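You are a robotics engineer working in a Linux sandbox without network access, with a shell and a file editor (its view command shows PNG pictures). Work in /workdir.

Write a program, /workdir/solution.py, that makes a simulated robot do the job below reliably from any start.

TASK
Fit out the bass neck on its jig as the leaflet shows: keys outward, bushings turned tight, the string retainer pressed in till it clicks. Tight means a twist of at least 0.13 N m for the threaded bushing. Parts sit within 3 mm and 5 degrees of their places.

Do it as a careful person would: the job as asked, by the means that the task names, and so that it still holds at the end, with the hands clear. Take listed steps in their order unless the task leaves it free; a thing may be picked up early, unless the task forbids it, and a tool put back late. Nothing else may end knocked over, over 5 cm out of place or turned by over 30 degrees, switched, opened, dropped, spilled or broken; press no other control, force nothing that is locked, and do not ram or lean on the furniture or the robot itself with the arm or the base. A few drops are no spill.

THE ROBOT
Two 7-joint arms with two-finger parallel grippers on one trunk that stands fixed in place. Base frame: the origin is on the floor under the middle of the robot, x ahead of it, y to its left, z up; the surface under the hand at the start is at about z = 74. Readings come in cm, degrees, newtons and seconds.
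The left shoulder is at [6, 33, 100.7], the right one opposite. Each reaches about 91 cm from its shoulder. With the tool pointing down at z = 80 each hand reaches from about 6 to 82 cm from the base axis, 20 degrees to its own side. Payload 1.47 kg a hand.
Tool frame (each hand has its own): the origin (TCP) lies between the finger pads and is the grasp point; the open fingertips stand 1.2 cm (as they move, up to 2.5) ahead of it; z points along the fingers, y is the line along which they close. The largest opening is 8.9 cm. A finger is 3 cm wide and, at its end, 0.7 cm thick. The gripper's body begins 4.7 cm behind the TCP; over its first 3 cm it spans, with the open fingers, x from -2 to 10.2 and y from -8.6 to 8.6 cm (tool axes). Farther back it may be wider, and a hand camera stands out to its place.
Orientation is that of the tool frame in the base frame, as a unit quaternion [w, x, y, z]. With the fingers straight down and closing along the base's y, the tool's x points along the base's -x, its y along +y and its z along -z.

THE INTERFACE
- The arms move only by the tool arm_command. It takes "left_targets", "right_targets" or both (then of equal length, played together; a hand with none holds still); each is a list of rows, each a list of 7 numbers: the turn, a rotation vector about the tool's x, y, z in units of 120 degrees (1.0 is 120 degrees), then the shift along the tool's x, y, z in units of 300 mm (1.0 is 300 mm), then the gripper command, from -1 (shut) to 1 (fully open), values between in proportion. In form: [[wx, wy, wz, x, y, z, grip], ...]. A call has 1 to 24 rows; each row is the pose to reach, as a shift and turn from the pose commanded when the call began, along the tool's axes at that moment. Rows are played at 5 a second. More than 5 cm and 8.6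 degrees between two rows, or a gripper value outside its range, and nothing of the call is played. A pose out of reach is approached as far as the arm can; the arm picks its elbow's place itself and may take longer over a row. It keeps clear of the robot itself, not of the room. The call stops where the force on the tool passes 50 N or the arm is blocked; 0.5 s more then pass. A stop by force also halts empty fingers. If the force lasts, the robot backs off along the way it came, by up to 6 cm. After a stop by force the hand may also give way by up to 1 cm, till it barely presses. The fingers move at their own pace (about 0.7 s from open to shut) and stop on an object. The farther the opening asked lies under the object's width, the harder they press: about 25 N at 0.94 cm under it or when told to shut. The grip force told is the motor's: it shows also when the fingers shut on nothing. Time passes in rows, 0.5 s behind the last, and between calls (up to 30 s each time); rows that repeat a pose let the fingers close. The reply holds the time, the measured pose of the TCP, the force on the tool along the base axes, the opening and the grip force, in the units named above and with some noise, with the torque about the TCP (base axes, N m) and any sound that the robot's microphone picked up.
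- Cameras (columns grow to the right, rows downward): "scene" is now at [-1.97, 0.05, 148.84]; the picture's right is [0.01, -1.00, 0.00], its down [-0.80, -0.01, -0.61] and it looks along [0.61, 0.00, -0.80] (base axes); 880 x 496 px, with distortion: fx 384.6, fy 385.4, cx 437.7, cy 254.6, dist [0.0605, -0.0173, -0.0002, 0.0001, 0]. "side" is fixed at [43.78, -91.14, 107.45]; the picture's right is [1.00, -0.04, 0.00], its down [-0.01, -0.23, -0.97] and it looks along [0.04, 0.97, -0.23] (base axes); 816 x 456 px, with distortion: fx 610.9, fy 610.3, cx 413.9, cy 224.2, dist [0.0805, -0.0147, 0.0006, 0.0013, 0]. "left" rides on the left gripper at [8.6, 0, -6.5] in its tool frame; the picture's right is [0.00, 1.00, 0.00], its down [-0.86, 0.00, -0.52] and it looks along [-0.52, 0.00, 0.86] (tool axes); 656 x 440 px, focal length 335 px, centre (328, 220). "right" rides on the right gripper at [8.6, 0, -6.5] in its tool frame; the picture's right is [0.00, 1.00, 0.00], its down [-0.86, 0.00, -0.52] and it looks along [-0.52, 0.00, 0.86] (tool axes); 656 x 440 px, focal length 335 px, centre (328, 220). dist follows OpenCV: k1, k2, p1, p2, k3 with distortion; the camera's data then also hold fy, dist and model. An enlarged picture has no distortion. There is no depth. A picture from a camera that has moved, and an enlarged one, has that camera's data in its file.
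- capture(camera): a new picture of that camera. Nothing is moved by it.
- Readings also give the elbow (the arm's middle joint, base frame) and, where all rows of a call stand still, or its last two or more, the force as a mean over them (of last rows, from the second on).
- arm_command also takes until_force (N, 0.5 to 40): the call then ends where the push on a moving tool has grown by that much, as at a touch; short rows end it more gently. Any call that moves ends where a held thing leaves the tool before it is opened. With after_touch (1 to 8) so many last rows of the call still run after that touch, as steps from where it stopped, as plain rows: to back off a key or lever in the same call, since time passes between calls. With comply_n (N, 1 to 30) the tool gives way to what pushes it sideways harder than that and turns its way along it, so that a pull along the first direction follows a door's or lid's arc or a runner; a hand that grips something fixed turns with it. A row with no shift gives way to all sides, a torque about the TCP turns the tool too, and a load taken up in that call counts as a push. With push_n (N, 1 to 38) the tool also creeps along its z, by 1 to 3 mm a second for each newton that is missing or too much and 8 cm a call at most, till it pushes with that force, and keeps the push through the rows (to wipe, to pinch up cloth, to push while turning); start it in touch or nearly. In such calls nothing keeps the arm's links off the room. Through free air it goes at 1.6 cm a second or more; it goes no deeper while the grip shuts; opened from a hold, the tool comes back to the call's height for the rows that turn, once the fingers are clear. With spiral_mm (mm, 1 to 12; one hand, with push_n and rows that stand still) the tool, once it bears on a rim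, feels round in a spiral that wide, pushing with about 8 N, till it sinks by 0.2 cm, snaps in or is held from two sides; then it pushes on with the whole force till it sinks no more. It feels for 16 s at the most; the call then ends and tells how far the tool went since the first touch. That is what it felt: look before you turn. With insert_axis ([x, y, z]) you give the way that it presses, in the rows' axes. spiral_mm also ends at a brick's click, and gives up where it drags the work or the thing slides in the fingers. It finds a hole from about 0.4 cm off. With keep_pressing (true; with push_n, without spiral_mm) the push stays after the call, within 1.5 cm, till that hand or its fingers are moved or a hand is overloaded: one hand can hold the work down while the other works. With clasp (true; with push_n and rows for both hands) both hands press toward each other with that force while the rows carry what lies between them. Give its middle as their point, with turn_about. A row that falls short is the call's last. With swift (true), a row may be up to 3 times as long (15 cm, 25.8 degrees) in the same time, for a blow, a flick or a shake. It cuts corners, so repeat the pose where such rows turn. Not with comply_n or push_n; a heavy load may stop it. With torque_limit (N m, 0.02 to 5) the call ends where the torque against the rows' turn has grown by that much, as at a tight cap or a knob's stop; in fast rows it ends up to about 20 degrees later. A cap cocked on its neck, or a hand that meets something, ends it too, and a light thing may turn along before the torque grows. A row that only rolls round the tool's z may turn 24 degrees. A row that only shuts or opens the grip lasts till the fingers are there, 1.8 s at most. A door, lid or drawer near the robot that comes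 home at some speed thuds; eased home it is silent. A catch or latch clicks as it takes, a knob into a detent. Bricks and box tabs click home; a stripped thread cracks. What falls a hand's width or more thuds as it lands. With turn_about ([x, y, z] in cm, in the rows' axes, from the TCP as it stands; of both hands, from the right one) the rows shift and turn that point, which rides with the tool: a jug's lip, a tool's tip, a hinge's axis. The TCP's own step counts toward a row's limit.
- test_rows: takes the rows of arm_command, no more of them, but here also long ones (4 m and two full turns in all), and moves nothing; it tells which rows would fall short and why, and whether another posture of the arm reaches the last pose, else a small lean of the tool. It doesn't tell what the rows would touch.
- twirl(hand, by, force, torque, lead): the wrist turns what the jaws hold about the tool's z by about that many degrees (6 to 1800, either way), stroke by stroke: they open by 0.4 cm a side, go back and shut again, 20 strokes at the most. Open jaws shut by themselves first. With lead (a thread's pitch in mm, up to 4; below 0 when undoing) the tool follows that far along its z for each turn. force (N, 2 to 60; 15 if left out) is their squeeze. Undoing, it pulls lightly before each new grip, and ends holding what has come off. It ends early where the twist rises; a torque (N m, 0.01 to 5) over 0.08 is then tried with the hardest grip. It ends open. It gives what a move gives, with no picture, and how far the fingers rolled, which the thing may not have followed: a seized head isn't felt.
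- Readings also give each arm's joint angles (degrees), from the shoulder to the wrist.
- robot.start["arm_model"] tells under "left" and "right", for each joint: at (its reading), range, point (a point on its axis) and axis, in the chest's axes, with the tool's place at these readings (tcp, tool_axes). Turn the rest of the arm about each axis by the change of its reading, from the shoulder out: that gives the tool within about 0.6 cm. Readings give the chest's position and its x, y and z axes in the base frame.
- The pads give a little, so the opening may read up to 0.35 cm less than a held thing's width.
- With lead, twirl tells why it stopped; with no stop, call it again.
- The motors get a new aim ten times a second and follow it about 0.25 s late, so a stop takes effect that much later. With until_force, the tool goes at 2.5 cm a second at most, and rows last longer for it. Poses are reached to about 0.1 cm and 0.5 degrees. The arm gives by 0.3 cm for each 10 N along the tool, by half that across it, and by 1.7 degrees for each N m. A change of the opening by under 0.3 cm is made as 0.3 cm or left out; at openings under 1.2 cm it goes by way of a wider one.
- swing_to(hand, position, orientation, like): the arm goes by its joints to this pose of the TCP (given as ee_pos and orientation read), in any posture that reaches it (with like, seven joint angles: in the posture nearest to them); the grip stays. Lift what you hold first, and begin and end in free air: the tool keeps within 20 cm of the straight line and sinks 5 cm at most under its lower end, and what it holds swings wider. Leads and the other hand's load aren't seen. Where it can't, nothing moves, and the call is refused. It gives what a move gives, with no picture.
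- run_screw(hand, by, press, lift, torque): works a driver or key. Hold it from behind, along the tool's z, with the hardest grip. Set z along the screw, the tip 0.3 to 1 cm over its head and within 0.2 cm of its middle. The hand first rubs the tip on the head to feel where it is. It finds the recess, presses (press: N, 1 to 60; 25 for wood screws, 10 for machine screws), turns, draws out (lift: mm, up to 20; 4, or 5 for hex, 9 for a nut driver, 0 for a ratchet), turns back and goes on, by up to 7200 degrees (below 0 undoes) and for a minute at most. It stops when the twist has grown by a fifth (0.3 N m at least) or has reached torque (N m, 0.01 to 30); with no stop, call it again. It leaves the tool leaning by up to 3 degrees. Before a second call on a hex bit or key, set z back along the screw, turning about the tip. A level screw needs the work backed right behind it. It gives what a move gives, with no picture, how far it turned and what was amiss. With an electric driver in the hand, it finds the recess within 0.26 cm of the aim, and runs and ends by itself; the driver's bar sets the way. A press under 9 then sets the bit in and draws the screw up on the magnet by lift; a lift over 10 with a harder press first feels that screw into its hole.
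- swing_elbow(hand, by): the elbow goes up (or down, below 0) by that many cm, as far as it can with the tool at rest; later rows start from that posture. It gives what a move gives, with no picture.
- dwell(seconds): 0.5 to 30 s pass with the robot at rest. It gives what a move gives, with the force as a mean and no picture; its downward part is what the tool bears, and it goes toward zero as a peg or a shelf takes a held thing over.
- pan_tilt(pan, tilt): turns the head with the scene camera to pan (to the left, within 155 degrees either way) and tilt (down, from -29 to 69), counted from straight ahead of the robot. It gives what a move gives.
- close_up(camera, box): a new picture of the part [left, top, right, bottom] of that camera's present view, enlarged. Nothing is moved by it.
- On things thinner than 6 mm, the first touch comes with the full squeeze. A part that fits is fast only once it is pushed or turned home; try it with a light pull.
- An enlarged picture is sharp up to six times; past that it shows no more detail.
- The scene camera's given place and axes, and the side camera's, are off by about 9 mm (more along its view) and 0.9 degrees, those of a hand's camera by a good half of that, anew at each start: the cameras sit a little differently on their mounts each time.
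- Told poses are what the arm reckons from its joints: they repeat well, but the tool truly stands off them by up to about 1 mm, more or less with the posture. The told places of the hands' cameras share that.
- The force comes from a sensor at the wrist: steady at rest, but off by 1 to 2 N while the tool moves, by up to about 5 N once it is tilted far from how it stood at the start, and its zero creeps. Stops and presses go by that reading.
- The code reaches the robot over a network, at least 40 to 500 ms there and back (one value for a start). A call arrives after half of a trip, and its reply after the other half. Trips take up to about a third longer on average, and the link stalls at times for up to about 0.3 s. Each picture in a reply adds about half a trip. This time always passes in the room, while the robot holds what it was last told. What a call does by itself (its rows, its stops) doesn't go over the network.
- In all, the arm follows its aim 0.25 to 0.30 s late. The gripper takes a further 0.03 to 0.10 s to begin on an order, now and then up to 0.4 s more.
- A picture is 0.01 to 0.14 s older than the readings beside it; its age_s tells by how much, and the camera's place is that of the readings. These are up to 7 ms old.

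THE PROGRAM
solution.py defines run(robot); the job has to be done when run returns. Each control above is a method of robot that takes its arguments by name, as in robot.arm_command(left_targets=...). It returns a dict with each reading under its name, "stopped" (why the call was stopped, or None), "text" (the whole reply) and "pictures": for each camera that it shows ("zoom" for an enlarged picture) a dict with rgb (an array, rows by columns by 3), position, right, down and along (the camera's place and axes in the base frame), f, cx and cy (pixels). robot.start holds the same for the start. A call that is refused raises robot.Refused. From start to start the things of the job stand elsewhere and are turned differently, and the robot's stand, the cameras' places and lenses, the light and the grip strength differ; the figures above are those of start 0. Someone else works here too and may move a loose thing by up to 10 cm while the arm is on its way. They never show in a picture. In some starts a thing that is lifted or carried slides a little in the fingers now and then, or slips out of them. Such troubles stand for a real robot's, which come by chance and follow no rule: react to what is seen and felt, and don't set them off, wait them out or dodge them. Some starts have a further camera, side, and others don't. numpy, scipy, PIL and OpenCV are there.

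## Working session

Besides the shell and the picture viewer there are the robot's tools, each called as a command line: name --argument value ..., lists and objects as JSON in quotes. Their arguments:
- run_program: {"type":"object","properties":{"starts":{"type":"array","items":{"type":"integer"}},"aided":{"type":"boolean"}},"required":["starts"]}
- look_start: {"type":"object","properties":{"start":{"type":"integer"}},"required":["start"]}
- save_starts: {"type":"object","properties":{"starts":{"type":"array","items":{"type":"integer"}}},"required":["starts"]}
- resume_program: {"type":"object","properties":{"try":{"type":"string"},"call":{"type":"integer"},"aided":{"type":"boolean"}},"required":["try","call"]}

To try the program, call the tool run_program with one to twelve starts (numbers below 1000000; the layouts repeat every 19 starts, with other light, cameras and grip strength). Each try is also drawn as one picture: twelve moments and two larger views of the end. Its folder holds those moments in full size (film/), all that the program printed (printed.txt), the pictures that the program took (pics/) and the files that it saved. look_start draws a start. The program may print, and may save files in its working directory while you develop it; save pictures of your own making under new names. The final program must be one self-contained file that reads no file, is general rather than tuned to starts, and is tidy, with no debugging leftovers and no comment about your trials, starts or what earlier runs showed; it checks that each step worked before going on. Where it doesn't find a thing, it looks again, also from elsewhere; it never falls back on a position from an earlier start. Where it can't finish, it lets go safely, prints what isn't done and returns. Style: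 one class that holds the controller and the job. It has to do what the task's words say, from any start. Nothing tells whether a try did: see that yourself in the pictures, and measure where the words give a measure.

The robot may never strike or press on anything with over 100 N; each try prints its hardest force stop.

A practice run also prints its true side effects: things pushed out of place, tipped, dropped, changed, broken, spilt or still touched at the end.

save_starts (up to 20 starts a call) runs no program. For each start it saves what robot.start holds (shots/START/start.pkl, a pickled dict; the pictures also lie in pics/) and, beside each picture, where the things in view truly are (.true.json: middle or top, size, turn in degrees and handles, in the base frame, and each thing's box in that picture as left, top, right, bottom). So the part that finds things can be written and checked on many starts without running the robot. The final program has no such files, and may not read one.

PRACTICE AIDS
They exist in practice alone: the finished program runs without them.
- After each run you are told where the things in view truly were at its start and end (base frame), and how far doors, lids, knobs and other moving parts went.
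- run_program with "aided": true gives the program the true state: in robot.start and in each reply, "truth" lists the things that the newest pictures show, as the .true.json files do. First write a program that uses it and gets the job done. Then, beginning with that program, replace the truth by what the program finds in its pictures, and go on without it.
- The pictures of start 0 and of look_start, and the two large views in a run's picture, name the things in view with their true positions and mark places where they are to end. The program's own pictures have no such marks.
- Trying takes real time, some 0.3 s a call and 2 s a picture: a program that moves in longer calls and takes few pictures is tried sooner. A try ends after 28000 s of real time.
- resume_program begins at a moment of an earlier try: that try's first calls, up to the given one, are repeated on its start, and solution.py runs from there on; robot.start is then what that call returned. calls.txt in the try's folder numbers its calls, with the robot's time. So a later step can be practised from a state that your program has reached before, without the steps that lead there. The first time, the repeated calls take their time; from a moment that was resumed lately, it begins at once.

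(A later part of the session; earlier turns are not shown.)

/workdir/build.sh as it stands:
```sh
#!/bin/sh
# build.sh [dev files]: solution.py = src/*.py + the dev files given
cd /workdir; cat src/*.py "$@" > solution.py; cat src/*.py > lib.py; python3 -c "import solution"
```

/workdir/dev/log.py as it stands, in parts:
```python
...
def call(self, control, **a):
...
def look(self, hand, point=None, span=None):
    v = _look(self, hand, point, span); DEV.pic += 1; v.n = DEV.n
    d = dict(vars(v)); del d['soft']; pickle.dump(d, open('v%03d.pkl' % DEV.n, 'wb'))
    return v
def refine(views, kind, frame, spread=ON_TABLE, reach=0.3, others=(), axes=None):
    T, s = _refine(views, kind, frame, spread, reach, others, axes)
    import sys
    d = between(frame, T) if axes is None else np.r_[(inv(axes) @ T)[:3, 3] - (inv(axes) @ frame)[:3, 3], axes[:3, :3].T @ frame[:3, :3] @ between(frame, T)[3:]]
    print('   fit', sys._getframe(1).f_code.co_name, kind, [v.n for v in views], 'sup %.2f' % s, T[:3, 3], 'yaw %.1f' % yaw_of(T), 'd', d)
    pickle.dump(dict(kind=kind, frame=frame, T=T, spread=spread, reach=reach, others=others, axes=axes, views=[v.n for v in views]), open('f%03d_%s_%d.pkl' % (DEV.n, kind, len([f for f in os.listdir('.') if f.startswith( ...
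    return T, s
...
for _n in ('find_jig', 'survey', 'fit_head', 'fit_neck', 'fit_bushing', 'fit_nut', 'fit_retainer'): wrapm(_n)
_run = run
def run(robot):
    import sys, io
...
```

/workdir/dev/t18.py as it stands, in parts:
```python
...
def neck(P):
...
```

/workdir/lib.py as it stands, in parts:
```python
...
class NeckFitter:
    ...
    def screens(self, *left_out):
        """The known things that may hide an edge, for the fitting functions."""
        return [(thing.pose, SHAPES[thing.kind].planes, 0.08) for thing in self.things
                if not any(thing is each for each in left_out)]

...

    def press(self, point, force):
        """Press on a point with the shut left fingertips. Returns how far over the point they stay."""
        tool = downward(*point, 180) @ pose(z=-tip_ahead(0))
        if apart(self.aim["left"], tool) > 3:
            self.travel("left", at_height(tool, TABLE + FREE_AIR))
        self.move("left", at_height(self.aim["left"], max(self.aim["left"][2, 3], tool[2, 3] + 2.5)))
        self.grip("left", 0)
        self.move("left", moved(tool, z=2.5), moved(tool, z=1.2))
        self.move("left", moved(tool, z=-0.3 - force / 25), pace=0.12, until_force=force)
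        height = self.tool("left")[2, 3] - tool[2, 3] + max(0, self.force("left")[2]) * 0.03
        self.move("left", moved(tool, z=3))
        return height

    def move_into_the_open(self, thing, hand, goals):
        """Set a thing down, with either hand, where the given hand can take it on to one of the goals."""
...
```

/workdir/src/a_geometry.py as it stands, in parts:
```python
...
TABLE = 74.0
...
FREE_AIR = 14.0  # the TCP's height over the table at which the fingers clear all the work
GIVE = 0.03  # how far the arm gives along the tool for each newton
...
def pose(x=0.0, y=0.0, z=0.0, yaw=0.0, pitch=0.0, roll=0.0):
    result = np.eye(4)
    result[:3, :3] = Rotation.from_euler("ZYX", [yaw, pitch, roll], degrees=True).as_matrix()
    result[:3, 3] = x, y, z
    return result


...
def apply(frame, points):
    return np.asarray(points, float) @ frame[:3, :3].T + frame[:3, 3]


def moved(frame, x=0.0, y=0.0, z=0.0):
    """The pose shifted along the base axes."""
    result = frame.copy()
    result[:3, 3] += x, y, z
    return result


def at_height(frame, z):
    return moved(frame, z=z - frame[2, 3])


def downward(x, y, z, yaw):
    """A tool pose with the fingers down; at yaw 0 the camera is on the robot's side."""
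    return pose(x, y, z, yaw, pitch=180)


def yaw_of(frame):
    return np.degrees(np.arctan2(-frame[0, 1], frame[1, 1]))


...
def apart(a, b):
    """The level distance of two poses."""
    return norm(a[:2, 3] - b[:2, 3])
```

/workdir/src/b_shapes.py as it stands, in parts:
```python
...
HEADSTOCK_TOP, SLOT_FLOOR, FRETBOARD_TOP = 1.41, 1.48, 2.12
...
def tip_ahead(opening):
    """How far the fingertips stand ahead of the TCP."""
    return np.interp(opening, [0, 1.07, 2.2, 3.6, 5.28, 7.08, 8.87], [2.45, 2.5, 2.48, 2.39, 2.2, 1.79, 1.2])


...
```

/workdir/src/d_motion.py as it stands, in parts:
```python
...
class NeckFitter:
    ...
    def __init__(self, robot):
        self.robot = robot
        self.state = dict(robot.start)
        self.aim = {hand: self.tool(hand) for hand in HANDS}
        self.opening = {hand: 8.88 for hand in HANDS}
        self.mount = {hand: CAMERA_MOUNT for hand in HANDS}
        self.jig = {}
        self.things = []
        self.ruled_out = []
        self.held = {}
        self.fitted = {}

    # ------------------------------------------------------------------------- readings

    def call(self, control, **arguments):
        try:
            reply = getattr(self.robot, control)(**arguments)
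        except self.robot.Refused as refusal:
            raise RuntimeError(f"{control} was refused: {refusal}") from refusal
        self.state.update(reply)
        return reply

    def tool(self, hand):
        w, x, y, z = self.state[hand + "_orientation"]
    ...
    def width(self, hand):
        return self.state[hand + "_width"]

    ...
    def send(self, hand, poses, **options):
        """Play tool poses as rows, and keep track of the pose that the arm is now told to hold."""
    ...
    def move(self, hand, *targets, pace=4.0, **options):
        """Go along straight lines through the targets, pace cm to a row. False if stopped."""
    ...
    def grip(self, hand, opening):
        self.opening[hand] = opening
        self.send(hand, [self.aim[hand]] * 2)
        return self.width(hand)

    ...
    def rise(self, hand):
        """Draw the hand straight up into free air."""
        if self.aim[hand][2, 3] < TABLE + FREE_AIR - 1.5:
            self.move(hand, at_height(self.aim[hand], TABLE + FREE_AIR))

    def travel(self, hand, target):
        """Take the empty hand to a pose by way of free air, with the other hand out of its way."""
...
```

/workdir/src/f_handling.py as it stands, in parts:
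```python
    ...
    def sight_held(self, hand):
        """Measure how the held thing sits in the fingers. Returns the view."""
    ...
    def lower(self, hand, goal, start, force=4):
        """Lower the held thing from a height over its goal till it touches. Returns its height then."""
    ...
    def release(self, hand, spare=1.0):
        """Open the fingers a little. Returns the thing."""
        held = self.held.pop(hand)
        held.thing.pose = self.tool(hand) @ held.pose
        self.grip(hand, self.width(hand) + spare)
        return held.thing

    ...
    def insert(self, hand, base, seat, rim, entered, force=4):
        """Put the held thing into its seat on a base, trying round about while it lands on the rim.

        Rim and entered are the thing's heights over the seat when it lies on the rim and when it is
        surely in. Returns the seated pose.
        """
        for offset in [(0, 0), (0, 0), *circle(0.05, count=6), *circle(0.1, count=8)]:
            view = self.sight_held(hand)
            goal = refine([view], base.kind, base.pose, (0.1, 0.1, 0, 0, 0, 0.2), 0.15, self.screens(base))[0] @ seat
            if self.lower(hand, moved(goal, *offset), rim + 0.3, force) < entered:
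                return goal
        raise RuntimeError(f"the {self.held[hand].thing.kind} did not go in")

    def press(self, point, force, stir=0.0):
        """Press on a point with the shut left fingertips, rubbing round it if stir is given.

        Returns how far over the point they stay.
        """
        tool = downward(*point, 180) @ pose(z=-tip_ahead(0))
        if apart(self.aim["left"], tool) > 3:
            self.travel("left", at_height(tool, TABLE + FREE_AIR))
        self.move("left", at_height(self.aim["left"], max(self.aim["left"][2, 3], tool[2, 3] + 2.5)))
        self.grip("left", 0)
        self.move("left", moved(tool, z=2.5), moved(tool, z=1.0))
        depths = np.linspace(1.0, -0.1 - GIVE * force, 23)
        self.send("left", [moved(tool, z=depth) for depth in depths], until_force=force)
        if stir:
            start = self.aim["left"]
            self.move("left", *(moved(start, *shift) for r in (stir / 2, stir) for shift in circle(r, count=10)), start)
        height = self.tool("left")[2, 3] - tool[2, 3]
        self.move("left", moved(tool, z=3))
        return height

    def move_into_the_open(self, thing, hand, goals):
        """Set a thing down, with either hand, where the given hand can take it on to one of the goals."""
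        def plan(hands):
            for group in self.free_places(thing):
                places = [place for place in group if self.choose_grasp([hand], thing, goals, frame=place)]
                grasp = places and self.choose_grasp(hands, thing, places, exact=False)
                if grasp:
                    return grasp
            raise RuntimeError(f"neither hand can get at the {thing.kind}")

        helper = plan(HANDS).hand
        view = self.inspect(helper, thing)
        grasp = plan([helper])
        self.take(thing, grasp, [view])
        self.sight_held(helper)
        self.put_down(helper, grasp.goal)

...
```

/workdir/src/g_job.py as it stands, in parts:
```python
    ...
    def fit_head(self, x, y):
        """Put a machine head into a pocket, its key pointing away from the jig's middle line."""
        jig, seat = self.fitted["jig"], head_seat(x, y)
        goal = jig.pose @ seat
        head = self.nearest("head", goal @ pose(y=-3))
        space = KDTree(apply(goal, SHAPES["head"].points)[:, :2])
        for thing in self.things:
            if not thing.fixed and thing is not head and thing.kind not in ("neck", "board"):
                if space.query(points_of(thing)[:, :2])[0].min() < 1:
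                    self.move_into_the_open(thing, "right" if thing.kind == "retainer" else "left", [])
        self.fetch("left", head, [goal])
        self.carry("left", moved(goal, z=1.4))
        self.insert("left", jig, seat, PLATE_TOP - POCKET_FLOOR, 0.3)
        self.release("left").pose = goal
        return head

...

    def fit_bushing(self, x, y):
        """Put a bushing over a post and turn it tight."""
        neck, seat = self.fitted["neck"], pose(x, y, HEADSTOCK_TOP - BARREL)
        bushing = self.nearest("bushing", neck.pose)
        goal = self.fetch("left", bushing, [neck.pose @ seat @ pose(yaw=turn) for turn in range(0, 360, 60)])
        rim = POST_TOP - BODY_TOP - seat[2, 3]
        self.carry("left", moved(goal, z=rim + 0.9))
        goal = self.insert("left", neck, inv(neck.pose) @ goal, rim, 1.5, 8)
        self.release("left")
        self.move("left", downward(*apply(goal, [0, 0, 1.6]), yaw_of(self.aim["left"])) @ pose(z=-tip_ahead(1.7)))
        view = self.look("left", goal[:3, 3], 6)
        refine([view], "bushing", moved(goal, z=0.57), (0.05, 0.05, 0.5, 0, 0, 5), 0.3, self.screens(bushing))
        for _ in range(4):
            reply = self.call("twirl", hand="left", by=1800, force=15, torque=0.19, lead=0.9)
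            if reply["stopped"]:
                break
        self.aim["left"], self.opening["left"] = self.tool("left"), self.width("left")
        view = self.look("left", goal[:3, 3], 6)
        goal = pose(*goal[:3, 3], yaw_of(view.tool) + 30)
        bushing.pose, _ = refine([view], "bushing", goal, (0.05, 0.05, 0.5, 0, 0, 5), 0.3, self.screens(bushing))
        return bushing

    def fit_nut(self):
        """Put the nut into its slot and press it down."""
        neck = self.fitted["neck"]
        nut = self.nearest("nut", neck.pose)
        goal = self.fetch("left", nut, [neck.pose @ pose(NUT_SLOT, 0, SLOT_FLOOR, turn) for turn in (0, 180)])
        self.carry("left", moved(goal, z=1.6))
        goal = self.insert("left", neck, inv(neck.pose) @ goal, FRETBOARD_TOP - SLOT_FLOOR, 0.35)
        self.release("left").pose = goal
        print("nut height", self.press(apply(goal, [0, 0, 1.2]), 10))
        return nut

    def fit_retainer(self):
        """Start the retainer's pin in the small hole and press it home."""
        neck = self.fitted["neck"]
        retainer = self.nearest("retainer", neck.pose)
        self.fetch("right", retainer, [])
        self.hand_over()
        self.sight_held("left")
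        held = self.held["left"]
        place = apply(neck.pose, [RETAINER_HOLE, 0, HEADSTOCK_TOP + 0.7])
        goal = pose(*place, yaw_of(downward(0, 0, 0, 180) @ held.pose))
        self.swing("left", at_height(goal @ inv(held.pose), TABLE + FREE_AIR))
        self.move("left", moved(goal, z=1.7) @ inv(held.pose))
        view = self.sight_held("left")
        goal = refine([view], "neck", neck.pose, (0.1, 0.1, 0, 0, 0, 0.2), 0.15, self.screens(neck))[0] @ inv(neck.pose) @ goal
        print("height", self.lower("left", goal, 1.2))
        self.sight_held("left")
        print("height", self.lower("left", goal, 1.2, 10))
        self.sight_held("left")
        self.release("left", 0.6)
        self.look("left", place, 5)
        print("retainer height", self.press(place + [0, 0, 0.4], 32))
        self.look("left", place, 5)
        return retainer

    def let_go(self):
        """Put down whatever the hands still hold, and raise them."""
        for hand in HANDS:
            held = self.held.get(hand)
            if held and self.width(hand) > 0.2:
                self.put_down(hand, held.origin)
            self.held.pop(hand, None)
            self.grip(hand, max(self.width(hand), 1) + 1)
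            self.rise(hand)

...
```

```bash
cd /workdir && python3 - <<'EOF'
p='src/f_handling.py'; s=open(p).read()
a=s.index('    def press(self'); b=s.index('    def move_into_the_open')
s=s[:a]+'''    def press(self, point, force):
        """Press on a point with the shut left fingertips. Returns how far over the point they stay."""
        tool = downward(*point, 180) @ pose(z=-tip_ahead(0))
        if apart(self.aim["left"], tool) > 3:
            self.travel("left", at_height(tool, TABLE + FREE_AIR))
        self.move("left", at_height(self.aim["left"], max(self.aim["left"][2, 3], tool[2, 3] + 2.5)))
        self.grip("left", 0)
        self.move("left", moved(tool, z=2.5), moved(tool, z=1.0))
        self.send("left", [moved(tool, z=z) for z in np.linspace(1.0, -0.2 - GIVE * force, 24)], until_force=force)
        height = self.tool("left")[2, 3] - tool[2, 3]
        self.move("left", moved(tool, z=3))
        return height

'''+s[b:]
open(p,'w').write(s)

p='src/d_motion.py'; s=open(p).read()
s=s.replace('''        self.fitted = {}

''','''        self.fitted = {}
        self.sounds = []

''',1)
s=s.replace('''        self.state.update(reply)
''','''        self.state.update(reply)
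        if reply.get("heard"):
            self.sounds.append(reply["heard"])
''',1)
open(p,'w').write(s)

p='src/g_job.py'; s=open(p).read()
a=s.index('        self.sight_held(hand)\n        self.lower(hand, goal, 4.2)'); b=s.index('    def fit_bushing')
s=s[:a]+'''        self.sight_held(hand)
        self.lower(hand, goal, 4.2)
        self.release(hand).pose = self.jig["left"] @ seat
        self.rise(hand)
        if self.press(apply(neck.pose, [0, 0, HEADSTOCK_TOP]), 10) > 0.15:
            raise RuntimeError("the neck is not down on the machine heads")
        return neck

'''+s[b:]
a=s.index('        self.release("left")\n        self.move("left", downward(*apply(goal, [0, 0, 1.6])'); b=s.index('    def fit_nut')
s=s[:a]+'''        top = self.release("left").pose[2, 3] + 1.03
        self.move("left", downward(*goal[:2, 3], top + tip_ahead(1.7), yaw_of(self.aim["left"])))
        for _ in range(4):
            reply = self.call("twirl", hand="left", by=1800, force=15, torque=0.19, lead=0.9)
            if reply["stopped"]:
                break
        self.aim["left"], self.opening["left"] = self.tool("left"), self.width("left")
        view = self.look("left", goal[:3, 3], 6)
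        goal = pose(*goal[:3, 3], yaw_of(view.tool) + 30)
        bushing.pose, support = refine([view], "bushing", goal, (0.05, 0.05, 0.5, 0, 0, 5), 0.3, self.screens(bushing))
        if "twist" not in str(reply["stopped"]) or bushing.pose[2, 3] > goal[2, 3] + 0.2:
            raise RuntimeError("the bushing did not turn down tight")
        return bushing

'''+s[b:]
s=s.replace('''        print("nut height", self.press(apply(goal, [0, 0, 1.2]), 10))
''','''        if self.press(apply(goal, [0, 0, 1.2]), 10) > 0.2:
            raise RuntimeError("the nut is not down in its slot")
''')
a=s.index('        view = self.sight_held("left")\n        goal = refine([view], "neck"'); b=s.index('    def let_go')
s=s[:a]+'''        self.sounds.clear()
        goal = self.insert("left", neck, inv(neck.pose) @ goal, 0.9, 0.55)
        self.release("left", 0.6).pose = goal
        for force in (32, 40):
            self.press(apply(goal, [0, 0, 0.4]), force)
            if self.sounds:
                return retainer
        raise RuntimeError("the retainer did not click")

'''+s[b:]
open(p,'w').write(s)

p='dev/log.py'; s=open(p).read()
s=s.replace("_run = run\n",'''def wrapr(name):
    fn = getattr(NeckFitter, name)
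    def w(self, *a, **k):
        out = fn(self, *a, **k); print('   ->', name, np.round(out, 3)); return out
    setattr(NeckFitter, name, w)
for _n in ('press', 'lower'): wrapr(_n)
_run = run
''')
open(p,'w').write(s)
EOF
./build.sh dev/log.py
```

```text
(no output)
```

run_program --starts '[1,2,3,4]'

```text
start 1: the program ran to its end; ended at 1431 s after 400 calls; force stops 0; side effects: none; picture: runs/014_start1/film.png
truly, at the start (base frame, cm): machine head middle [54.5, 28.4, 76.4], turned 121.0 degrees; machine head middle [46.9, 13.3, 76.4], turned 82.0 degrees; machine head middle [53.3, 1.8, 76.4], turned -98.0 degrees; machine head middle [44.2, 2.0, 76.4], turned 81.0 degrees; bass neck middle [78.3, -3.8, 75.0], turned -98.0 degrees; bone nut middle [68.6, -13.7, 74.6], turned -3.0 degrees; threaded bushing middle [54.5, -28.1, 74.8], turned -57.0 degrees; threaded bushing middle [67.6, -28.6, 74.8], turned 3.0 degrees; threaded bushing middle [45.0, -10.9, 74.8], turned -85.0 degrees; threaded bushing middle [54.8, -13.6, 74.8], turned -106.0 degrees; string retainer middle [41.5, -31.0, 74.8], turned -127.0 degrees; bushing board middle [48.3, -27.5, 74.9], turned -90.0 degrees; power lead middle [52.5, -51.2, 74.2]; power plug middle [63.7, -49.1, 74.5], turned 90.0 degrees; power plug middle [63.7, -53.3, 74.5], turned 90.0 degrees; patch lead middle [52.3, -59.7, 74.3]
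truly, at the end (base frame, cm): machine head middle [65.9, 8.5, 77.6], turned 89.0 degrees; machine head middle [56.7, 13.6, 77.6], turned -91.0 degrees; machine head middle [65.9, 13.5, 77.6], turned 89.0 degrees; machine head middle [56.7, 8.5, 77.6], turned -91.0 degrees; bass neck middle [61.4, -7.2, 77.6], turned -90.0 degrees; bone nut middle [61.4, 3.9, 78.7], turned 90.0 degrees; threaded bushing middle [58.8, 8.5, 78.0], turned -48.0 degrees; threaded bushing middle [63.8, 8.5, 78.0], turned 73.0 degrees; threaded bushing middle [63.8, 13.5, 78.0], turned -47.0 degrees; threaded bushing middle [58.8, 13.5, 78.0], turned -107.0 degrees; string retainer middle [61.3, 6.1, 78.1], turned -178.0 degrees; power lead middle [52.5, -51.2, 74.2]; bushing board middle [48.3, -27.5, 74.9], turned -90.0 degrees; leaflet middle [97.4, -5.4, 87.3], turned -90.0 degrees; patch lead middle [52.3, -59.7, 74.3]; scrap tray middle [65.3, 45.5, 75.5], turned -90.0 degrees
real 835s head 1: the head has slipped in the fingers|head 1: the head met something on its way|head 1: the head met something on its way|head 3: the head met something on its way

start 2: the program ran to its end; ended at 497 s after 214 calls; force stops 1, the hardest at 53 N; side effects: none; picture: runs/014_start2/film.png
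truly, at the start (base frame, cm): machine head middle [38.9, 27.5, 76.4], turned 72.0 degrees; machine head middle [38.8, 17.0, 76.4], turned -132.0 degrees; machine head middle [40.3, 37.7, 76.4], turned 179.0 degrees; machine head middle [43.9, 3.1, 76.4], turned -79.0 degrees; bass neck middle [67.3, 5.9, 75.0], turned 100.0 degrees; bone nut middle [32.2, 16.1, 74.6], turned -3.0 degrees; threaded bushing middle [32.9, -0.8, 74.8], turned 110.0 degrees; threaded bushing middle [42.8, -3.5, 75.7], turned -110.0 degrees; threaded bushing middle [36.6, -17.6, 74.8], turned -109.0 degrees; threaded bushing middle [32.0, 10.2, 74.8], turned 80.0 degrees; string retainer middle [37.2, 4.9, 74.8], turned 154.0 degrees; bushing board middle [41.6, -11.3, 74.9], turned -91.0 degrees; power plug middle [53.7, -34.1, 74.5], turned 90.0 degrees; power lead middle [42.5, -36.2, 74.2]; power plug middle [53.7, -38.3, 74.5], turned 90.0 degrees; burnt valve middle [40.8, 64.0, 79.2], turned -90.0 degrees
truly, at the end (base frame, cm): machine head middle [46.7, 28.5, 77.6], turned -90.0 degrees; machine head middle [46.6, 23.5, 77.5], turned -90.0 degrees; machine head middle [55.6, 28.5, 78.2], turned 90.0 degrees; machine head middle [55.9, 23.5, 77.6], turned 90.0 degrees; bass neck middle [51.1, 7.8, 77.8], turned -90.0 degrees; bone nut middle [32.2, 16.1, 74.6], turned -3.0 degrees; threaded bushing middle [32.9, -0.8, 74.8], turned 110.0 degrees; threaded bushing middle [42.8, -3.5, 75.7], turned -110.0 degrees; threaded bushing middle [36.6, -17.6, 74.8], turned -109.0 degrees; threaded bushing middle [32.0, 10.2, 74.8], turned 80.0 degrees; string retainer middle [37.2, 4.9, 74.8], turned 154.0 degrees; patch lead middle [42.3, -44.8, 74.3]; power lead middle [42.5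, -53.4, 74.2]; power lead middle [42.5, -36.2, 74.2]; patch plug middle [54.4, -46.9, 74.6], turned 90.0 degrees; patch plug middle [54.4, -42.7, 74.6], turned 90.0 degrees
real 393s neck: the neck is not down on the machine heads|neck: no neck was found|neck: no neck was found|neck: no neck was found|Traceback (most recent call last):|RuntimeError: neck

start 3: the program ran to its end; ended at 1421 s after 416 calls; force stops 0; side effects: none; picture: runs/014_start3/film.png
truly, at the start (base frame, cm): machine head middle [55.3, 0.5, 76.4], turned -168.0 degrees; machine head middle [51.8, 12.9, 76.4], turned -158.0 degrees; machine head middle [55.1, 27.9, 76.4], turned -173.0 degrees; machine head middle [47.6, -11.4, 76.4], turned 22.0 degrees; bass neck middle [74.4, -9.9, 75.0], turned -86.0 degrees; bone nut middle [46.9, 19.2, 74.6], turned -6.0 degrees; threaded bushing middle [61.7, -38.9, 74.8], turned 164.0 degrees; threaded bushing middle [53.4, -11.0, 74.8], turned 10.0 degrees; threaded bushing middle [45.9, 6.9, 74.8], turned -126.0 degrees; threaded bushing middle [53.8, -25.0, 74.8], turned 168.0 degrees; string retainer middle [42.8, -24.7, 74.8], turned -176.0 degrees; bushing board middle [48.3, -27.5, 74.9], turned -90.0 degrees; burnt valve middle [50.8, 49.0, 79.2], turned -90.0 degrees; power lead middle [52.5, -51.2, 74.2]
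truly, at the end (base frame, cm): machine head middle [56.7, 8.5, 77.6], turned -90.0 degrees; machine head middle [56.7, 13.6, 77.6], turned -91.0 degrees; machine head middle [65.9, 13.5, 77.6], turned 89.0 degrees; machine head middle [65.9, 8.5, 77.6], turned 90.0 degrees; bass neck middle [61.4, -7.3, 77.6], turned -90.0 degrees; bone nut middle [61.3, 3.8, 78.7], turned -90.0 degrees; threaded bushing middle [63.8, 8.5, 78.0], turned -166.0 degrees; threaded bushing middle [63.8, 13.5, 78.0], turned 73.0 degrees; threaded bushing middle [58.8, 13.5, 78.0], turned -111.0 degrees; threaded bushing middle [58.8, 8.5, 78.0], turned -166.0 degrees; string retainer middle [61.3, 6.1, 78.1], turned -164.0 degrees; power lead middle [52.5, -51.2, 74.2]; bushing board middle [48.3, -27.5, 74.9], turned -90.0 degrees; leaflet middle [96.2, -8.1, 87.3], turned -92.0 degrees; patch lead middle [52.3, -59.7, 74.3]; scrap tray middle [65.3, 45.5, 75.5], turned -90.0 degrees
real 856s retainer: the retainer has slipped in the fingers|retainer: the retainer has slipped in the fingers

start 4: the program ran to its end; ended at 530 s after 217 calls; force stops 0; side effects: none; picture: runs/014_start4/film.png
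truly, at the start (base frame, cm): machine head middle [45.0, 18.5, 76.4], turned 161.0 degrees; machine head middle [59.6, 24.8, 76.4], turned -148.0 degrees; machine head middle [52.4, -2.2, 76.4], turned -95.0 degrees; machine head middle [43.2, -16.5, 76.4], turned -178.0 degrees; bass neck middle [77.1, -2.1, 75.0], turned -96.0 degrees; bone nut middle [67.8, -1.3, 74.6], turned -17.0 degrees; threaded bushing middle [51.8, -10.0, 74.8], turned 148.0 degrees; threaded bushing middle [43.4, -37.1, 74.8], turned 152.0 degrees; threaded bushing middle [45.6, -2.1, 74.8], turned 36.0 degrees; threaded bushing middle [66.4, -11.1, 74.8], turned 128.0 degrees; string retainer middle [46.0, -7.7, 74.8], turned -157.0 degrees; bushing board middle [48.3, -27.5, 74.9], turned -90.0 degrees; burnt valve middle [50.8, 49.0, 79.2], turned -90.0 degrees; valve holder middle [50.8, 49.0, 74.9], turned -90.0 degrees
truly, at the end (base frame, cm): machine head middle [56.7, 8.5, 77.6], turned -90.0 degrees; machine head middle [56.7, 13.5, 77.6], turned -90.0 degrees; machine head middle [60.3, 13.4, 77.1], turned -85.0 degrees; machine head middle [65.9, 8.6, 77.6], turned 90.0 degrees; bass neck middle [61.3, -7.3, 78.8], turned -89.0 degrees; bone nut middle [67.8, -1.3, 74.6], turned -17.0 degrees; threaded bushing middle [51.8, -10.0, 74.8], turned 148.0 degrees; threaded bushing middle [43.4, -37.1, 74.8], turned 152.0 degrees; threaded bushing middle [45.6, -2.1, 74.8], turned 36.0 degrees; threaded bushing middle [66.4, -11.1, 74.8], turned 128.0 degrees; string retainer middle [46.0, -7.7, 74.8], turned -157.0 degrees; power lead middle [52.5, -51.2, 74.2]; bushing board middle [48.3, -27.5, 74.9], turned -90.0 degrees; patch lead middle [52.3, -59.7, 74.3]; leaflet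 middle [97.4, -6.7, 87.3], turned -90.0 degrees; power lead middle [52.5, -68.4, 74.2]
real 419s neck: the neck is not down on the machine heads|neck: no neck was found|neck: no neck was found|neck: no neck was found|Traceback (most recent call last):|RuntimeError: neck
```

```bash
cd /workdir; ./lg 14:1 "== fit_head" 170 | grep -v "^ fit inspect\|^ fit find" | sed -n 1,95p
```

```text
== fit_head (-2.5, -2.5) call 36
 fit take head [39, 42] sup 0.73 [44.79 13.53 74. ] yaw 82.1 d [-0.04 -0.06 0 0. 0 -0.08]
 fit take head [42] sup 0.85 [44.8 13.52 74. ] yaw 82.2 d [-0.01 -0.01 0 0. 0 0.09]
#43 96s move<take l n=2 {'uf': 5} [44.8 13.52 78.87] yaw -172.7 tilt 0.2 w 2.28 F [-0.3, 0.1, 0.3] 
#44 98s grip<take l n=2 [44.79 13.52 78.88] yaw -172.9 tilt 0.2 w 0.87 F [-0.2, -0.2, 0.2] 
#45 99s move<take l n=3 [44.87 13.56 80.06] yaw -172.9 tilt 0.2 w 0.87 F [-0.3, -0.2, -0.9] 
#46 105s move<carry l n=24 [57.77 13.49 81.73] yaw 28.3 tilt 0.3 w 0.87 F [-1.0, 1.0, 3.8] 
#47 107s move<carry l n=4 [58.74 13.4 81.54] yaw 14.9 tilt 0.1 w 0.87 F [-2.2, 0.0, 5.4] 
 fit sight_held head [48] sup 0.23 [58.8 13.39 76.65] yaw -90.2 d [-0.06 -0.02 0 0 0 0.14]
 fit sight_held head [48] sup 0.27 [58.61 13.17 76.47] yaw -92.3 d [ 0.17 -0.19 0.18 -0.19 2.61 2.21]
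head 1: the head has slipped in the fingers
#49 113s move<carry l n=24 [45.84 13.49 80.86] yaw 173.5 tilt 0.3 w 0.87 F [-0.5, -0.5, -1.0] 
#50 114s move<carry l n=4 [44.76 13.47 80.16] yaw -172.5 tilt 0.4 w 0.87 F [-0.4, -0.6, 2.7] 
#51 116s move<lower l n=2 [44.9 13.39 80.15] yaw -172.4 tilt 0.6 w 0.87 F [-4.1, 1.0, 14.7] 
#52 117s move<lower l n=8 {'uf': 4} [44.85 13.39 80.1 ] yaw -172.7 tilt 0.1 w 0.87 F [-0.3, -0.2, -0.6] r3 TOUCH
 -> lower 1.208
#53 118s grip<release l n=2 [44.85 13.38 80.11] yaw -172.7 tilt 0.2 w 1.89 F [-0.2, 0.1, 0.0] 
#55 121s grip<let_go l n=2 [44.92 13.48 88. ] yaw -172.7 tilt 0.1 w 2.88 F [-0.8, -0.4, 0.2] 
#56 123s grip<let_go r n=2 [ 32.03 -44.94 102.05] yaw -120.1 tilt 0.1 w 8.88 F [0.0, -0.1, 0.1] 
== survey () call 56
 things [('neck', [80.6, 14.2], -99), ('board', [48.3, -27.5], 90), ('head', [45.4, 13.4], 85), ('head', [42.0, 2.3], 80), ('head', [55.4, 1.4], -100), ('head', [52.6, 27
== fit_head (-2.5, -2.5) call 67
 fit take head [70, 73] sup 0.68 [45.32 13.47 74. ] yaw 83.2 d [0 0 0. 0 0. 0.08]
 fit take head [73] sup 0.87 [45.45 13.47 74. ] yaw 83.0 d [ 0.01 -0.13 0 0. 0 -0.13]
#74 172s move<take l n=2 {'uf': 5} [45.41 13.48 78.89] yaw -171.9 tilt 0.2 w 2.28 F [0.0, 0.0, -0.1] 
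#75 173s grip<take l n=2 [45.44 13.48 78.9 ] yaw -171.9 tilt 0.1 w 0.87 F [-0.4, -0.3, 0.1] 
#76 174s move<take l n=3 [45.45 13.49 80.08] yaw -171.9 tilt 0.2 w 0.87 F [-0.4, -0.5, -0.7] 
#77 177s move<carry l n=24 [49.17 13.51 81.23] yaw 138.8 tilt 0.1 w 0.00 F [-0.2, -0.1, 0.1] r9 the held thing left the tool
head 1: the head met something on its way
#78 179s grip<let_go l n=2 [49.19 13.51 81.21] yaw 138.8 tilt 0.1 w 2.01 F [-0.8, 0.0, 0.1] 
#80 182s grip<let_go r n=2 [ 32.06 -45.01 102. ] yaw -120.2 tilt 0.3 w 8.88 F [-0.1, 0.0, -0.2] 
== survey () call 80
 things [('neck', [80.6, 14.3], -99), ('board', [48.3, -27.5], 90), ('head', [55.4, 1.4], -100), ('head', [48.2, 13.7], 45), ('head', [42.0, 2.2], 80), ('head', [52.6, 27
== fit_head (-2.5, -2.5) call 91
 fit take head [94, 97] sup 0.82 [48.32 13.65 74. ] yaw 45.2 d [ 0.03 -0.02 0 0. 0 -0.04]
 fit take head [97] sup 0.86 [48.34 13.65 74. ] yaw 45.1 d [ 0.01 -0.01 0 0. 0 -0.05]
#98 232s move<take l n=2 {'uf': 5} [48.29 13.67 78.86] yaw 150.2 tilt 0.3 w 2.28 F [-0.2, -0.3, 0.3] 
#99 234s grip<take l n=2 [48.29 13.67 78.88] yaw 150.2 tilt 0.2 w 0.87 F [-0.6, -0.5, 0.0] 
#100 235s move<take l n=3 [48.36 13.69 80.04] yaw 150.2 tilt 0.4 w 0.87 F [-0.3, 0.0, -0.4] 
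#101 239s move<carry l n=23 [56.18 13.48 81.32] yaw 48.4 tilt 0.1 w 0.00 F [-0.1, -0.6, 0.3] r17 the held thing left the tool
head 1: the head met something on its way
#102 241s grip<let_go l n=2 [56.19 13.49 81.32] yaw 48.5 tilt 0.1 w 2.01 F [0.0, -0.5, 0.0] 
#104 244s grip<let_go r n=2 [ 32.03 -44.98 102.01] yaw -120.1 tilt 0.3 w 8.88 F [0.0, 0.1, -0.3] 
== survey () call 104
 things [('neck', [80.6, 14.3], -99), ('board', [48.3, -27.5], 90), ('head', [54.7, 13.2], -40), ('head', [55.4, 1.5], -95), ('head', [42.0, 2.2], 80), ('head', [52.6, 27
== fit_head (-2.5, -2.5) call 115
 fit take head [118, 121] sup 0.85 [54.73 13.16 74. ] yaw -38.3 d [-0.03 -0.01 0 0. 0 -0.1 ]
 fit take head [121] sup 0.87 [54.72 13.16 74. ] yaw -38.2 d [-0.01 0 0 0. 0 0.02]
#122 298s move<take l n=3 {'uf': 5} [54.73 13.13 78.9 ] yaw 66.7 tilt 0.0 w 2.28 F [-0.3, -0.5, 0.3] 
#123 300s grip<take l n=2 [54.74 13.13 78.91] yaw 66.7 tilt 0.0 w 0.87 F [0.0, -0.8, 0.3] 
#124 302s move<take l n=5 [54.06 12.78 80.08] yaw 66.7 tilt 0.0 w 0.87 F [-0.7, 0.1, -0.4] 
#125 305s move<carry l n=11 [58.8 13.53 81.52] yaw 15.3 tilt 0.2 w 0.87 F [-0.4, -0.2, -0.6] 
 fit sight_held head [126] sup 0.81 [58.81 13.58 76.63] yaw -89.6 d [-0.02 0.03 0 0 0. -0.04]
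 fit sight_held head [126] sup 0.80 [58.77 13.57 76.64] yaw -89.6 d [ 0.01 0.03 -0.01 0.05 0.84 -0.07]
 fit insert jig [126] sup 0.86 [61.25 11.04 74. ] yaw -90.0 d [-0.04 -0.02 0 0. 0 0.01]
#127 306s move<lower l n=2 [58.68 13.54 80.88] yaw 14.9 tilt 0.2 w 0.87 F [-0.5, -0.4, -0.2] 
#128 308s move<lower l n=6 {'uf': 4} [58.75 13.49 80.14] yaw 14.9 tilt 0.2 w 0.87 F [-0.4, 0.1, 0.0] r5 TOUCH
 -> lower 0.048
#129 310s grip<release l n=2 [58.75 13.49 80.14] yaw 14.9 tilt 0.2 w 1.89 F [-0.4, -0.3, 0.2] 
== fit_head (-2.5, 2.5) call 129
 fit take head [132, 135] sup 0.76 [55.34 1.54 74. ] yaw -97.7 d [-0.07 0.02 0 0. 0 0.38]
 fit take head [135] sup 0.86 [55.35 1.54 74. ] yaw -98.0 d [0 0.01 0 0. 0 -0.24]
#136 327s move<take l n=2 {'uf': 5} [55.3 1.53 78.83] yaw 6.7 tilt 0.3 w 2.28 F [-0.2, 0.0, 0.2] 
#137 329s grip<take l n=2 [55.3 1.53 78.85] yaw 6.7 tilt 0.2 w 0.87 F [-0.1, -0.1, 0.7] 
#138 330s move<take l n=3 [55.3 1.55 80.04] yaw 6.7 tilt 0.3 w 0.87 F [-0.4, -0.4, -0.3] 
#139 336s move<carry l n=24 [62.56 11.69 81.26] yaw 167.1 tilt 0.1 w 0.87 F [-0.1, 0.0, -0.6] 
#140 338s move<carry l n=6 [63.79 13.45 81.54] yaw -165.1 tilt 0.2 w 0.87 F [-0.1, -0.5, -0.6] 
 fit sight_held head [141] sup 0.84 [63.77 13.4 76.65] yaw 90.6 d [-0.02 0.05 0 0 0 -0.76]
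 fit sight_held head [141] sup 0.84 [63.78 13.43 76.66] yaw 90.3 d [0 0.02 -0.02 0.36 0.21 -0.48]
 fit insert jig [141] sup 0.94 [61.3 10.98 74. ] yaw -90.1 d [ 0.02 0.03 0 0. 0 -0.09]
#142 340s move<lower l n=2 [63.83 13.58 80.87] yaw -165.6 tilt 0.2 w 0.87 F [-0.5, -0.1, -0.4] 
#143 342s move<lower l n=6 {'uf': 4} [63.84 13.55 80.04] yaw -165.6 tilt 0.1 w 0.87 F [0.1, -0.4, 0.7] r5 TOUCH
 -> lower -0.052
#144 343s grip<release l n=2 [63.83 13.55 80.04] yaw -166.1 tilt 0.2 w 1.89 F [-0.1, -0.3, 0.1] 
== fit_head (2.5, -2.5) call 144
 fit take head [147, 150] sup 0.73 [42.16 2.25 74. ] yaw 80.6 d [-0.02 -0.09 0 0. 0 -0.18]
 fit take head [150] sup 0.85 [42.17 2.24 74. ] yaw 80.7 d [0 -0.01 0 0. 0 0.06]
#151 355s move<take l n=3 {'uf': 5} [42.18 2.21 78.93] yaw -174.2 tilt 0.4 w 2.28 F [-0.4, -0.4, 0.5] 
#152 356s grip<take l n=2 [42.18 2.21 78.95] yaw -174.2 tilt 0.4 w 0.87 F [-0.5, 0.3, 1.1] 
#153 358s move<take l n=3 [42.16 2.16 80.1 ] yaw -174.2 tilt 0.4 w 0.87 F [-0.5, 0.0, -0.6] 
#154 363s move<carry l n=24 [56.14 7.49 81.29] yaw 42.1 tilt 0.1 w 0.00 F [-0.1, 0.0, 0.4] r23 the held thing left the tool
head 3: the head met something on its way
#155 365s grip<let_go l n=2 [56.14 7.49 81.29] yaw 42.1 tilt 0.1 w 2.01 F [-0.5, -0.4, 0.1] 
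#157 368s grip<let_go r n=2 [ 32.04 -45. 102. ] yaw -120.2 tilt 0.0 w 8.88 F [-0.2, 0.0, -0.2] 
== survey () call 157
 things [('neck', [80.6, 14.2], -99), ('board', [48.3, -27.5], 90), ('head', [54.6, 7.9], -45), ('head', [52.6, 27.4], 120), ('bushing', [54.4, -28.1], 0), ('bushing', [5
== fit_head (2.5, -2.5) call 168
 fit take head [171, 174] sup 0.70 [54.64 7.94 74. ] yaw -44.4 d [-0.09 -0.05 0 0. 0 0.09]
 fit take head [174] sup 0.84 [54.64 7.94 74. ] yaw -44.4 d [0 0 0. 0 0. 0.01]
#175 420s move<take l n=2 {'uf': 5} [54.69 7.95 78.93] yaw 60.3 tilt 0.1 w 2.28 F [-1.0, -0.3, 0.2] 
#176 421s grip<take l n=2 [54.69 7.94 78.94] yaw 60.5 tilt 0.1 w 0.87 F [-0.6, -0.2, 0.2] 
#177 423s move<take l n=5 [54.07 7.59 80.14] yaw 60.5 tilt 0.0 w 0.87 F [-0.7, -0.2, -0.7] 
#178 426s move<carry l n=10 [58.75 8.53 81.51] yaw 15.1 tilt 0.2 w 0.87 F [-0.3, -0.3, -0.8] 
 fit sight_held head [179] sup 0.81 [58.7 8.54 76.62] yaw -89.8 d [ 0.04 0.04 0 0 0 -0.06]
 fit sight_held head [179] sup 0.81 [58.7 8.54 76.57] yaw -89.8 d [ 0.03 0.04 0.04 0.14 0.43 -0.07]
```

View /workdir/runs/014_start1/film.png

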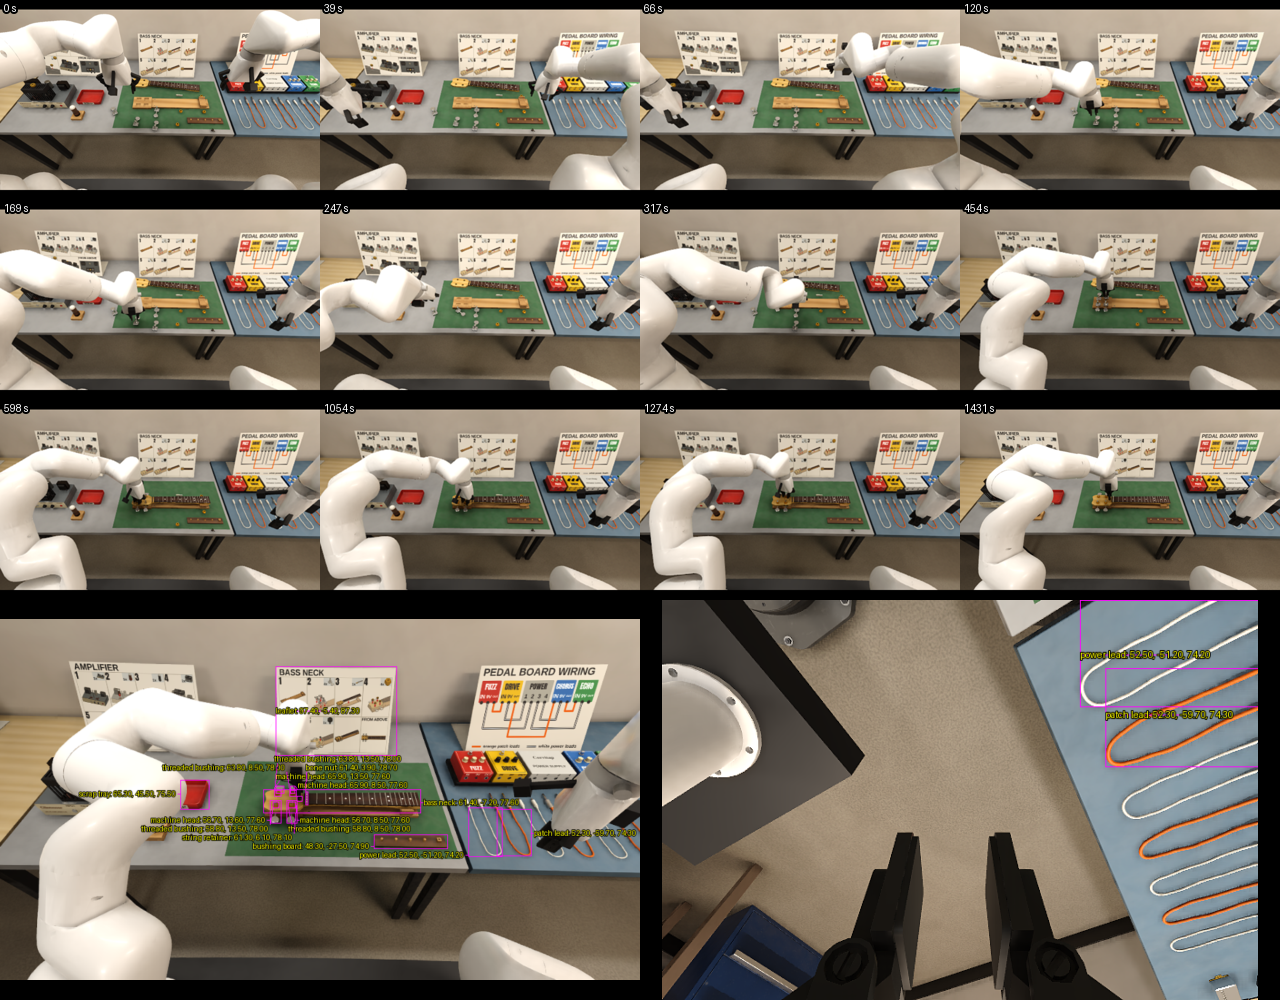

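```bash
cd /workdir && for s in 2 4; do echo "--- $s"; ./lg 14:$s "== fit_head" 150 | grep  "^==\|->\|^head\|^neck\|sight_held\|carry\|left the" | sed -n 1,42p; done
```

```text
--- 2
== fit_head (-2.5, -2.5) call 36
#46 95s move<carry l n=24 [48.33 28.5 81.43] yaw 36.8 tilt 0.4 w 0.88 F [-0.1, 0.0, -0.6] 
#47 96s move<carry l n=3 [48.79 28.47 81.48] yaw 30.0 tilt 0.2 w 0.88 F [-0.1, -0.1, -0.8] 
 fit sight_held head [48] sup 0.88 [48.77 28.47 76.59] yaw -90.4 d [ 0.02 0.02 0 0 0 0.41]
 fit sight_held head [48] sup 0.87 [48.78 28.48 76.57] yaw -90.4 d [0.01 0.03 0.02 0.04 0 0.39]
 -> lower 0.008
== fit_head (-2.5, 2.5) call 51
#61 120s move<carry l n=16 [53.79 28.58 81.54] yaw 179.9 tilt 0.2 w 0.88 F [-0.1, -0.1, -0.6] 
 fit sight_held head [62] sup 0.85 [53.73 28.57 76.65] yaw 89.7 d [-0.04 0.02 0 0 0 0.26]
 fit sight_held head [62] sup 0.88 [53.71 28.59 76.61] yaw 89.4 d [-0.06 0 0.04 0.32 -0.14 0.49]
 -> lower 0.018
== fit_head (2.5, -2.5) call 65
#75 145s move<carry l n=9 [48.77 23.58 81.49] yaw -45.2 tilt 0.2 w 0.88 F [-0.2, 0.1, -0.7] 
 fit sight_held head [76] sup 0.86 [48.82 23.62 76.6 ] yaw -90.3 d [-0.01 0.06 0 0. 0 0.06]
 fit sight_held head [76] sup 0.90 [48.83 23.58 76.55] yaw -90.5 d [-0.04 0.04 0.05 -0.07 0.03 0.23]
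 -> lower 0.038
== fit_head (2.5, 2.5) call 79
#89 171s move<carry l n=24 [53.22 22.01 81.45] yaw 166.4 tilt 0.0 w 0.88 F [-0.3, -0.1, -0.8] 
#90 172s move<carry l n=4 [53.84 23.54 81.53] yaw 179.5 tilt 0.1 w 0.88 F [-0.1, -0.1, -0.8] 
 fit sight_held head [91] sup 0.88 [53.82 23.52 76.64] yaw 89.6 d [-0.02 0.02 0 0 0. -0.08]
 fit sight_held head [91] sup 0.91 [53.81 23.54 76.63] yaw 89.4 d [-0.03 0 0.01 0.29 -0.19 0.16]
 -> lower -0.012
== fit_neck () call 94
 fit sight_held neck [102] sup 0.83 [ 70.68 -11.93 75.17] yaw 99.8 d [-0.1 -0.01 0 0. 0 -0.12]
 fit sight_held neck [102] sup 1.00 [ 70.72 -11.99 75.27] yaw 99.9 d [-0.04 -0.04 -0.1 0 0.12 -0.17]
#103 191s move<carry l n=13 [46.25 8.04 83.42] yaw 99.8 tilt 0.0 w 4.80 F [-0.3, 0.0, -3.5] 
#104 197s move<carry l n=24 [46.27 8.11 83.49] yaw -104.4 tilt 0.3 w 4.80 F [-0.3, 0.0, -3.7] 
#105 198s move<carry l n=4 [46.23 8.12 83.54] yaw -90.2 tilt 0.0 w 4.80 F [-0.2, 0.1, -3.4] 
#106 200s move<carry l n=5 [51.22 8.06 83.53] yaw -90.2 tilt 0.0 w 4.80 F [-0.5, 0.0, -3.4] 
 fit sight_held neck [107] sup 0.68 [51.16 26.13 81.13] yaw -89.8 d [ 0.1 -0.11 0 0. 0 -0.31]
 fit sight_held neck [107] sup 0.96 [51.32 25.99 80.64] yaw -90.2 d [-0.03 0.05 0.49 0.07 -1.49 0.15]
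 -> lower 1.816
 -> press 0.29
neck: the neck is not down on the machine heads
== survey () call 120
== fit_neck () call 142
neck: no neck was found
== survey () call 144
== fit_neck () call 166
neck: no neck was found
== survey () call 168
== fit_neck () call 190
--- 4
== fit_head (-2.5, -2.5) call 36
#46 99s move<carry l n=24 [59.63 18.02 81.23] yaw 159.0 tilt 0.4 w 0.89 F [-0.2, 0.3, -0.7] 
#47 104s move<carry l n=23 [58.78 13.5 81.44] yaw 14.8 tilt 0.0 w 0.89 F [-0.8, -0.1, -0.9] 
 fit sight_held head [48] sup 0.84 [58.81 13.47 76.55] yaw -90.7 d [-0.02 -0.04 0 0. 0 0.42]
 fit sight_held head [48] sup 0.85 [58.82 13.49 76.5 ] yaw -90.5 d [-0.04 -0.03 0.05 -0.16 0.19 0.24]
 -> lower 0.068
== fit_head (-2.5, 2.5) call 51
#61 134s move<carry l n=24 [62.48 11.13 81.27] yaw 152.3 tilt 0.1 w 0.89 F [-0.2, 0.3, -1.0] 
#62 136s move<carry l n=6 [63.85 13.47 81.53] yaw 179.7 tilt 0.1 w 0.89 F [-0.1, 0.0, -0.8] 
 fit sight_held head [63] sup 0.88 [63.84 13.51 76.64] yaw 89.2 d [-0.01 -0.04 0 0. 0 0.42]
 fit sight_held head [63] sup 0.86 [63.85 13.52 76.59] yaw 89.1 d [ 0 -0.05 0.05 0.11 0.64 0.52]
 -> lower -0.002
== fit_head (2.5, -2.5) call 66
#76 164s move<carry l n=24 [53.58 11.31 82.08] yaw 105.7 tilt 0.1 w 0.89 F [-0.4, 0.2, -0.6] 
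#77 168s move<carry l n=15 [58.78 8.5 81.56] yaw 14.9 tilt 0.4 w 0.89 F [-0.2, 0.2, -0.9] 
 fit sight_held head [78] sup 0.90 [58.82 8.46 76.67] yaw -90.1 d [-0.01 -0.04 0 0 0 0.04]
 fit sight_held head [78] sup 0.89 [58.82 8.48 76.66] yaw -90.0 d [-0.02 -0.02 0 -0.28 0 -0.13]
 -> lower 0.318
 fit sight_held head [81] sup 0.89 [58.89 8.43 75.52] yaw -90.1 d [0 0 0. 0 0 -0.02]
 fit sight_held head [81] sup 0.89 [58.89 8.43 75.56] yaw -90.2 d [-0.01 0 -0.04 0.01 -0.46 0.02]
 -> lower -0.012
== fit_head (2.5, 2.5) call 84
#94 196s move<carry l n=17 [63.84 8.47 81.34] yaw -179.9 tilt 0.4 w 0.89 F [-0.7, 0.4, -0.9] 
 fit sight_held head [95] sup 0.93 [63.83 8.48 76.45] yaw 90.1 d [ 0.01 -0.03 0 0. 0 -0.08]
 fit sight_held head [95] sup 0.93 [63.81 8.5 76.39] yaw 90.0 d [-0.01 -0.05 0.06 0.08 0.05 0.05]
 -> lower 0.058
== fit_neck () call 98
 fit sight_held neck [107] sup 0.57 [78.72 16.2 75.25] yaw -95.1 d [ 0.16 -0.19 0 0 0 -0.62]
 fit sight_held neck [107] sup 0.99 [78.92 16.06 74.32] yaw -95.6 d [-0.41 0.03 0.75 -0.03 -2.3 -0.03]
#108 224s move<carry r n=11 [ 61.13 -10.29 83.89] yaw -89.5 tilt 32.1 w 4.89 F [-0.4, -0.2, -3.7] 
 fit sight_held neck [109] sup 0.58 [60.99 11.07 81.03] yaw -89.7 d [ 0.11 -0.01 0 0 0 0.06]
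 fit sight_held neck [109] sup 0.98 [60.99 10.93 80.1 ] yaw -89.6 d [-0.49 -0.01 0.71 0.78 -2.06 0.49]
 -> lower 1.854
 -> press 2.08
neck: the neck is not down on the machine heads
== survey () call 123
== fit_neck () call 145
neck: no neck was found
== survey () call 147
== fit_neck () call 169
neck: no neck was found
== survey () call 171
```

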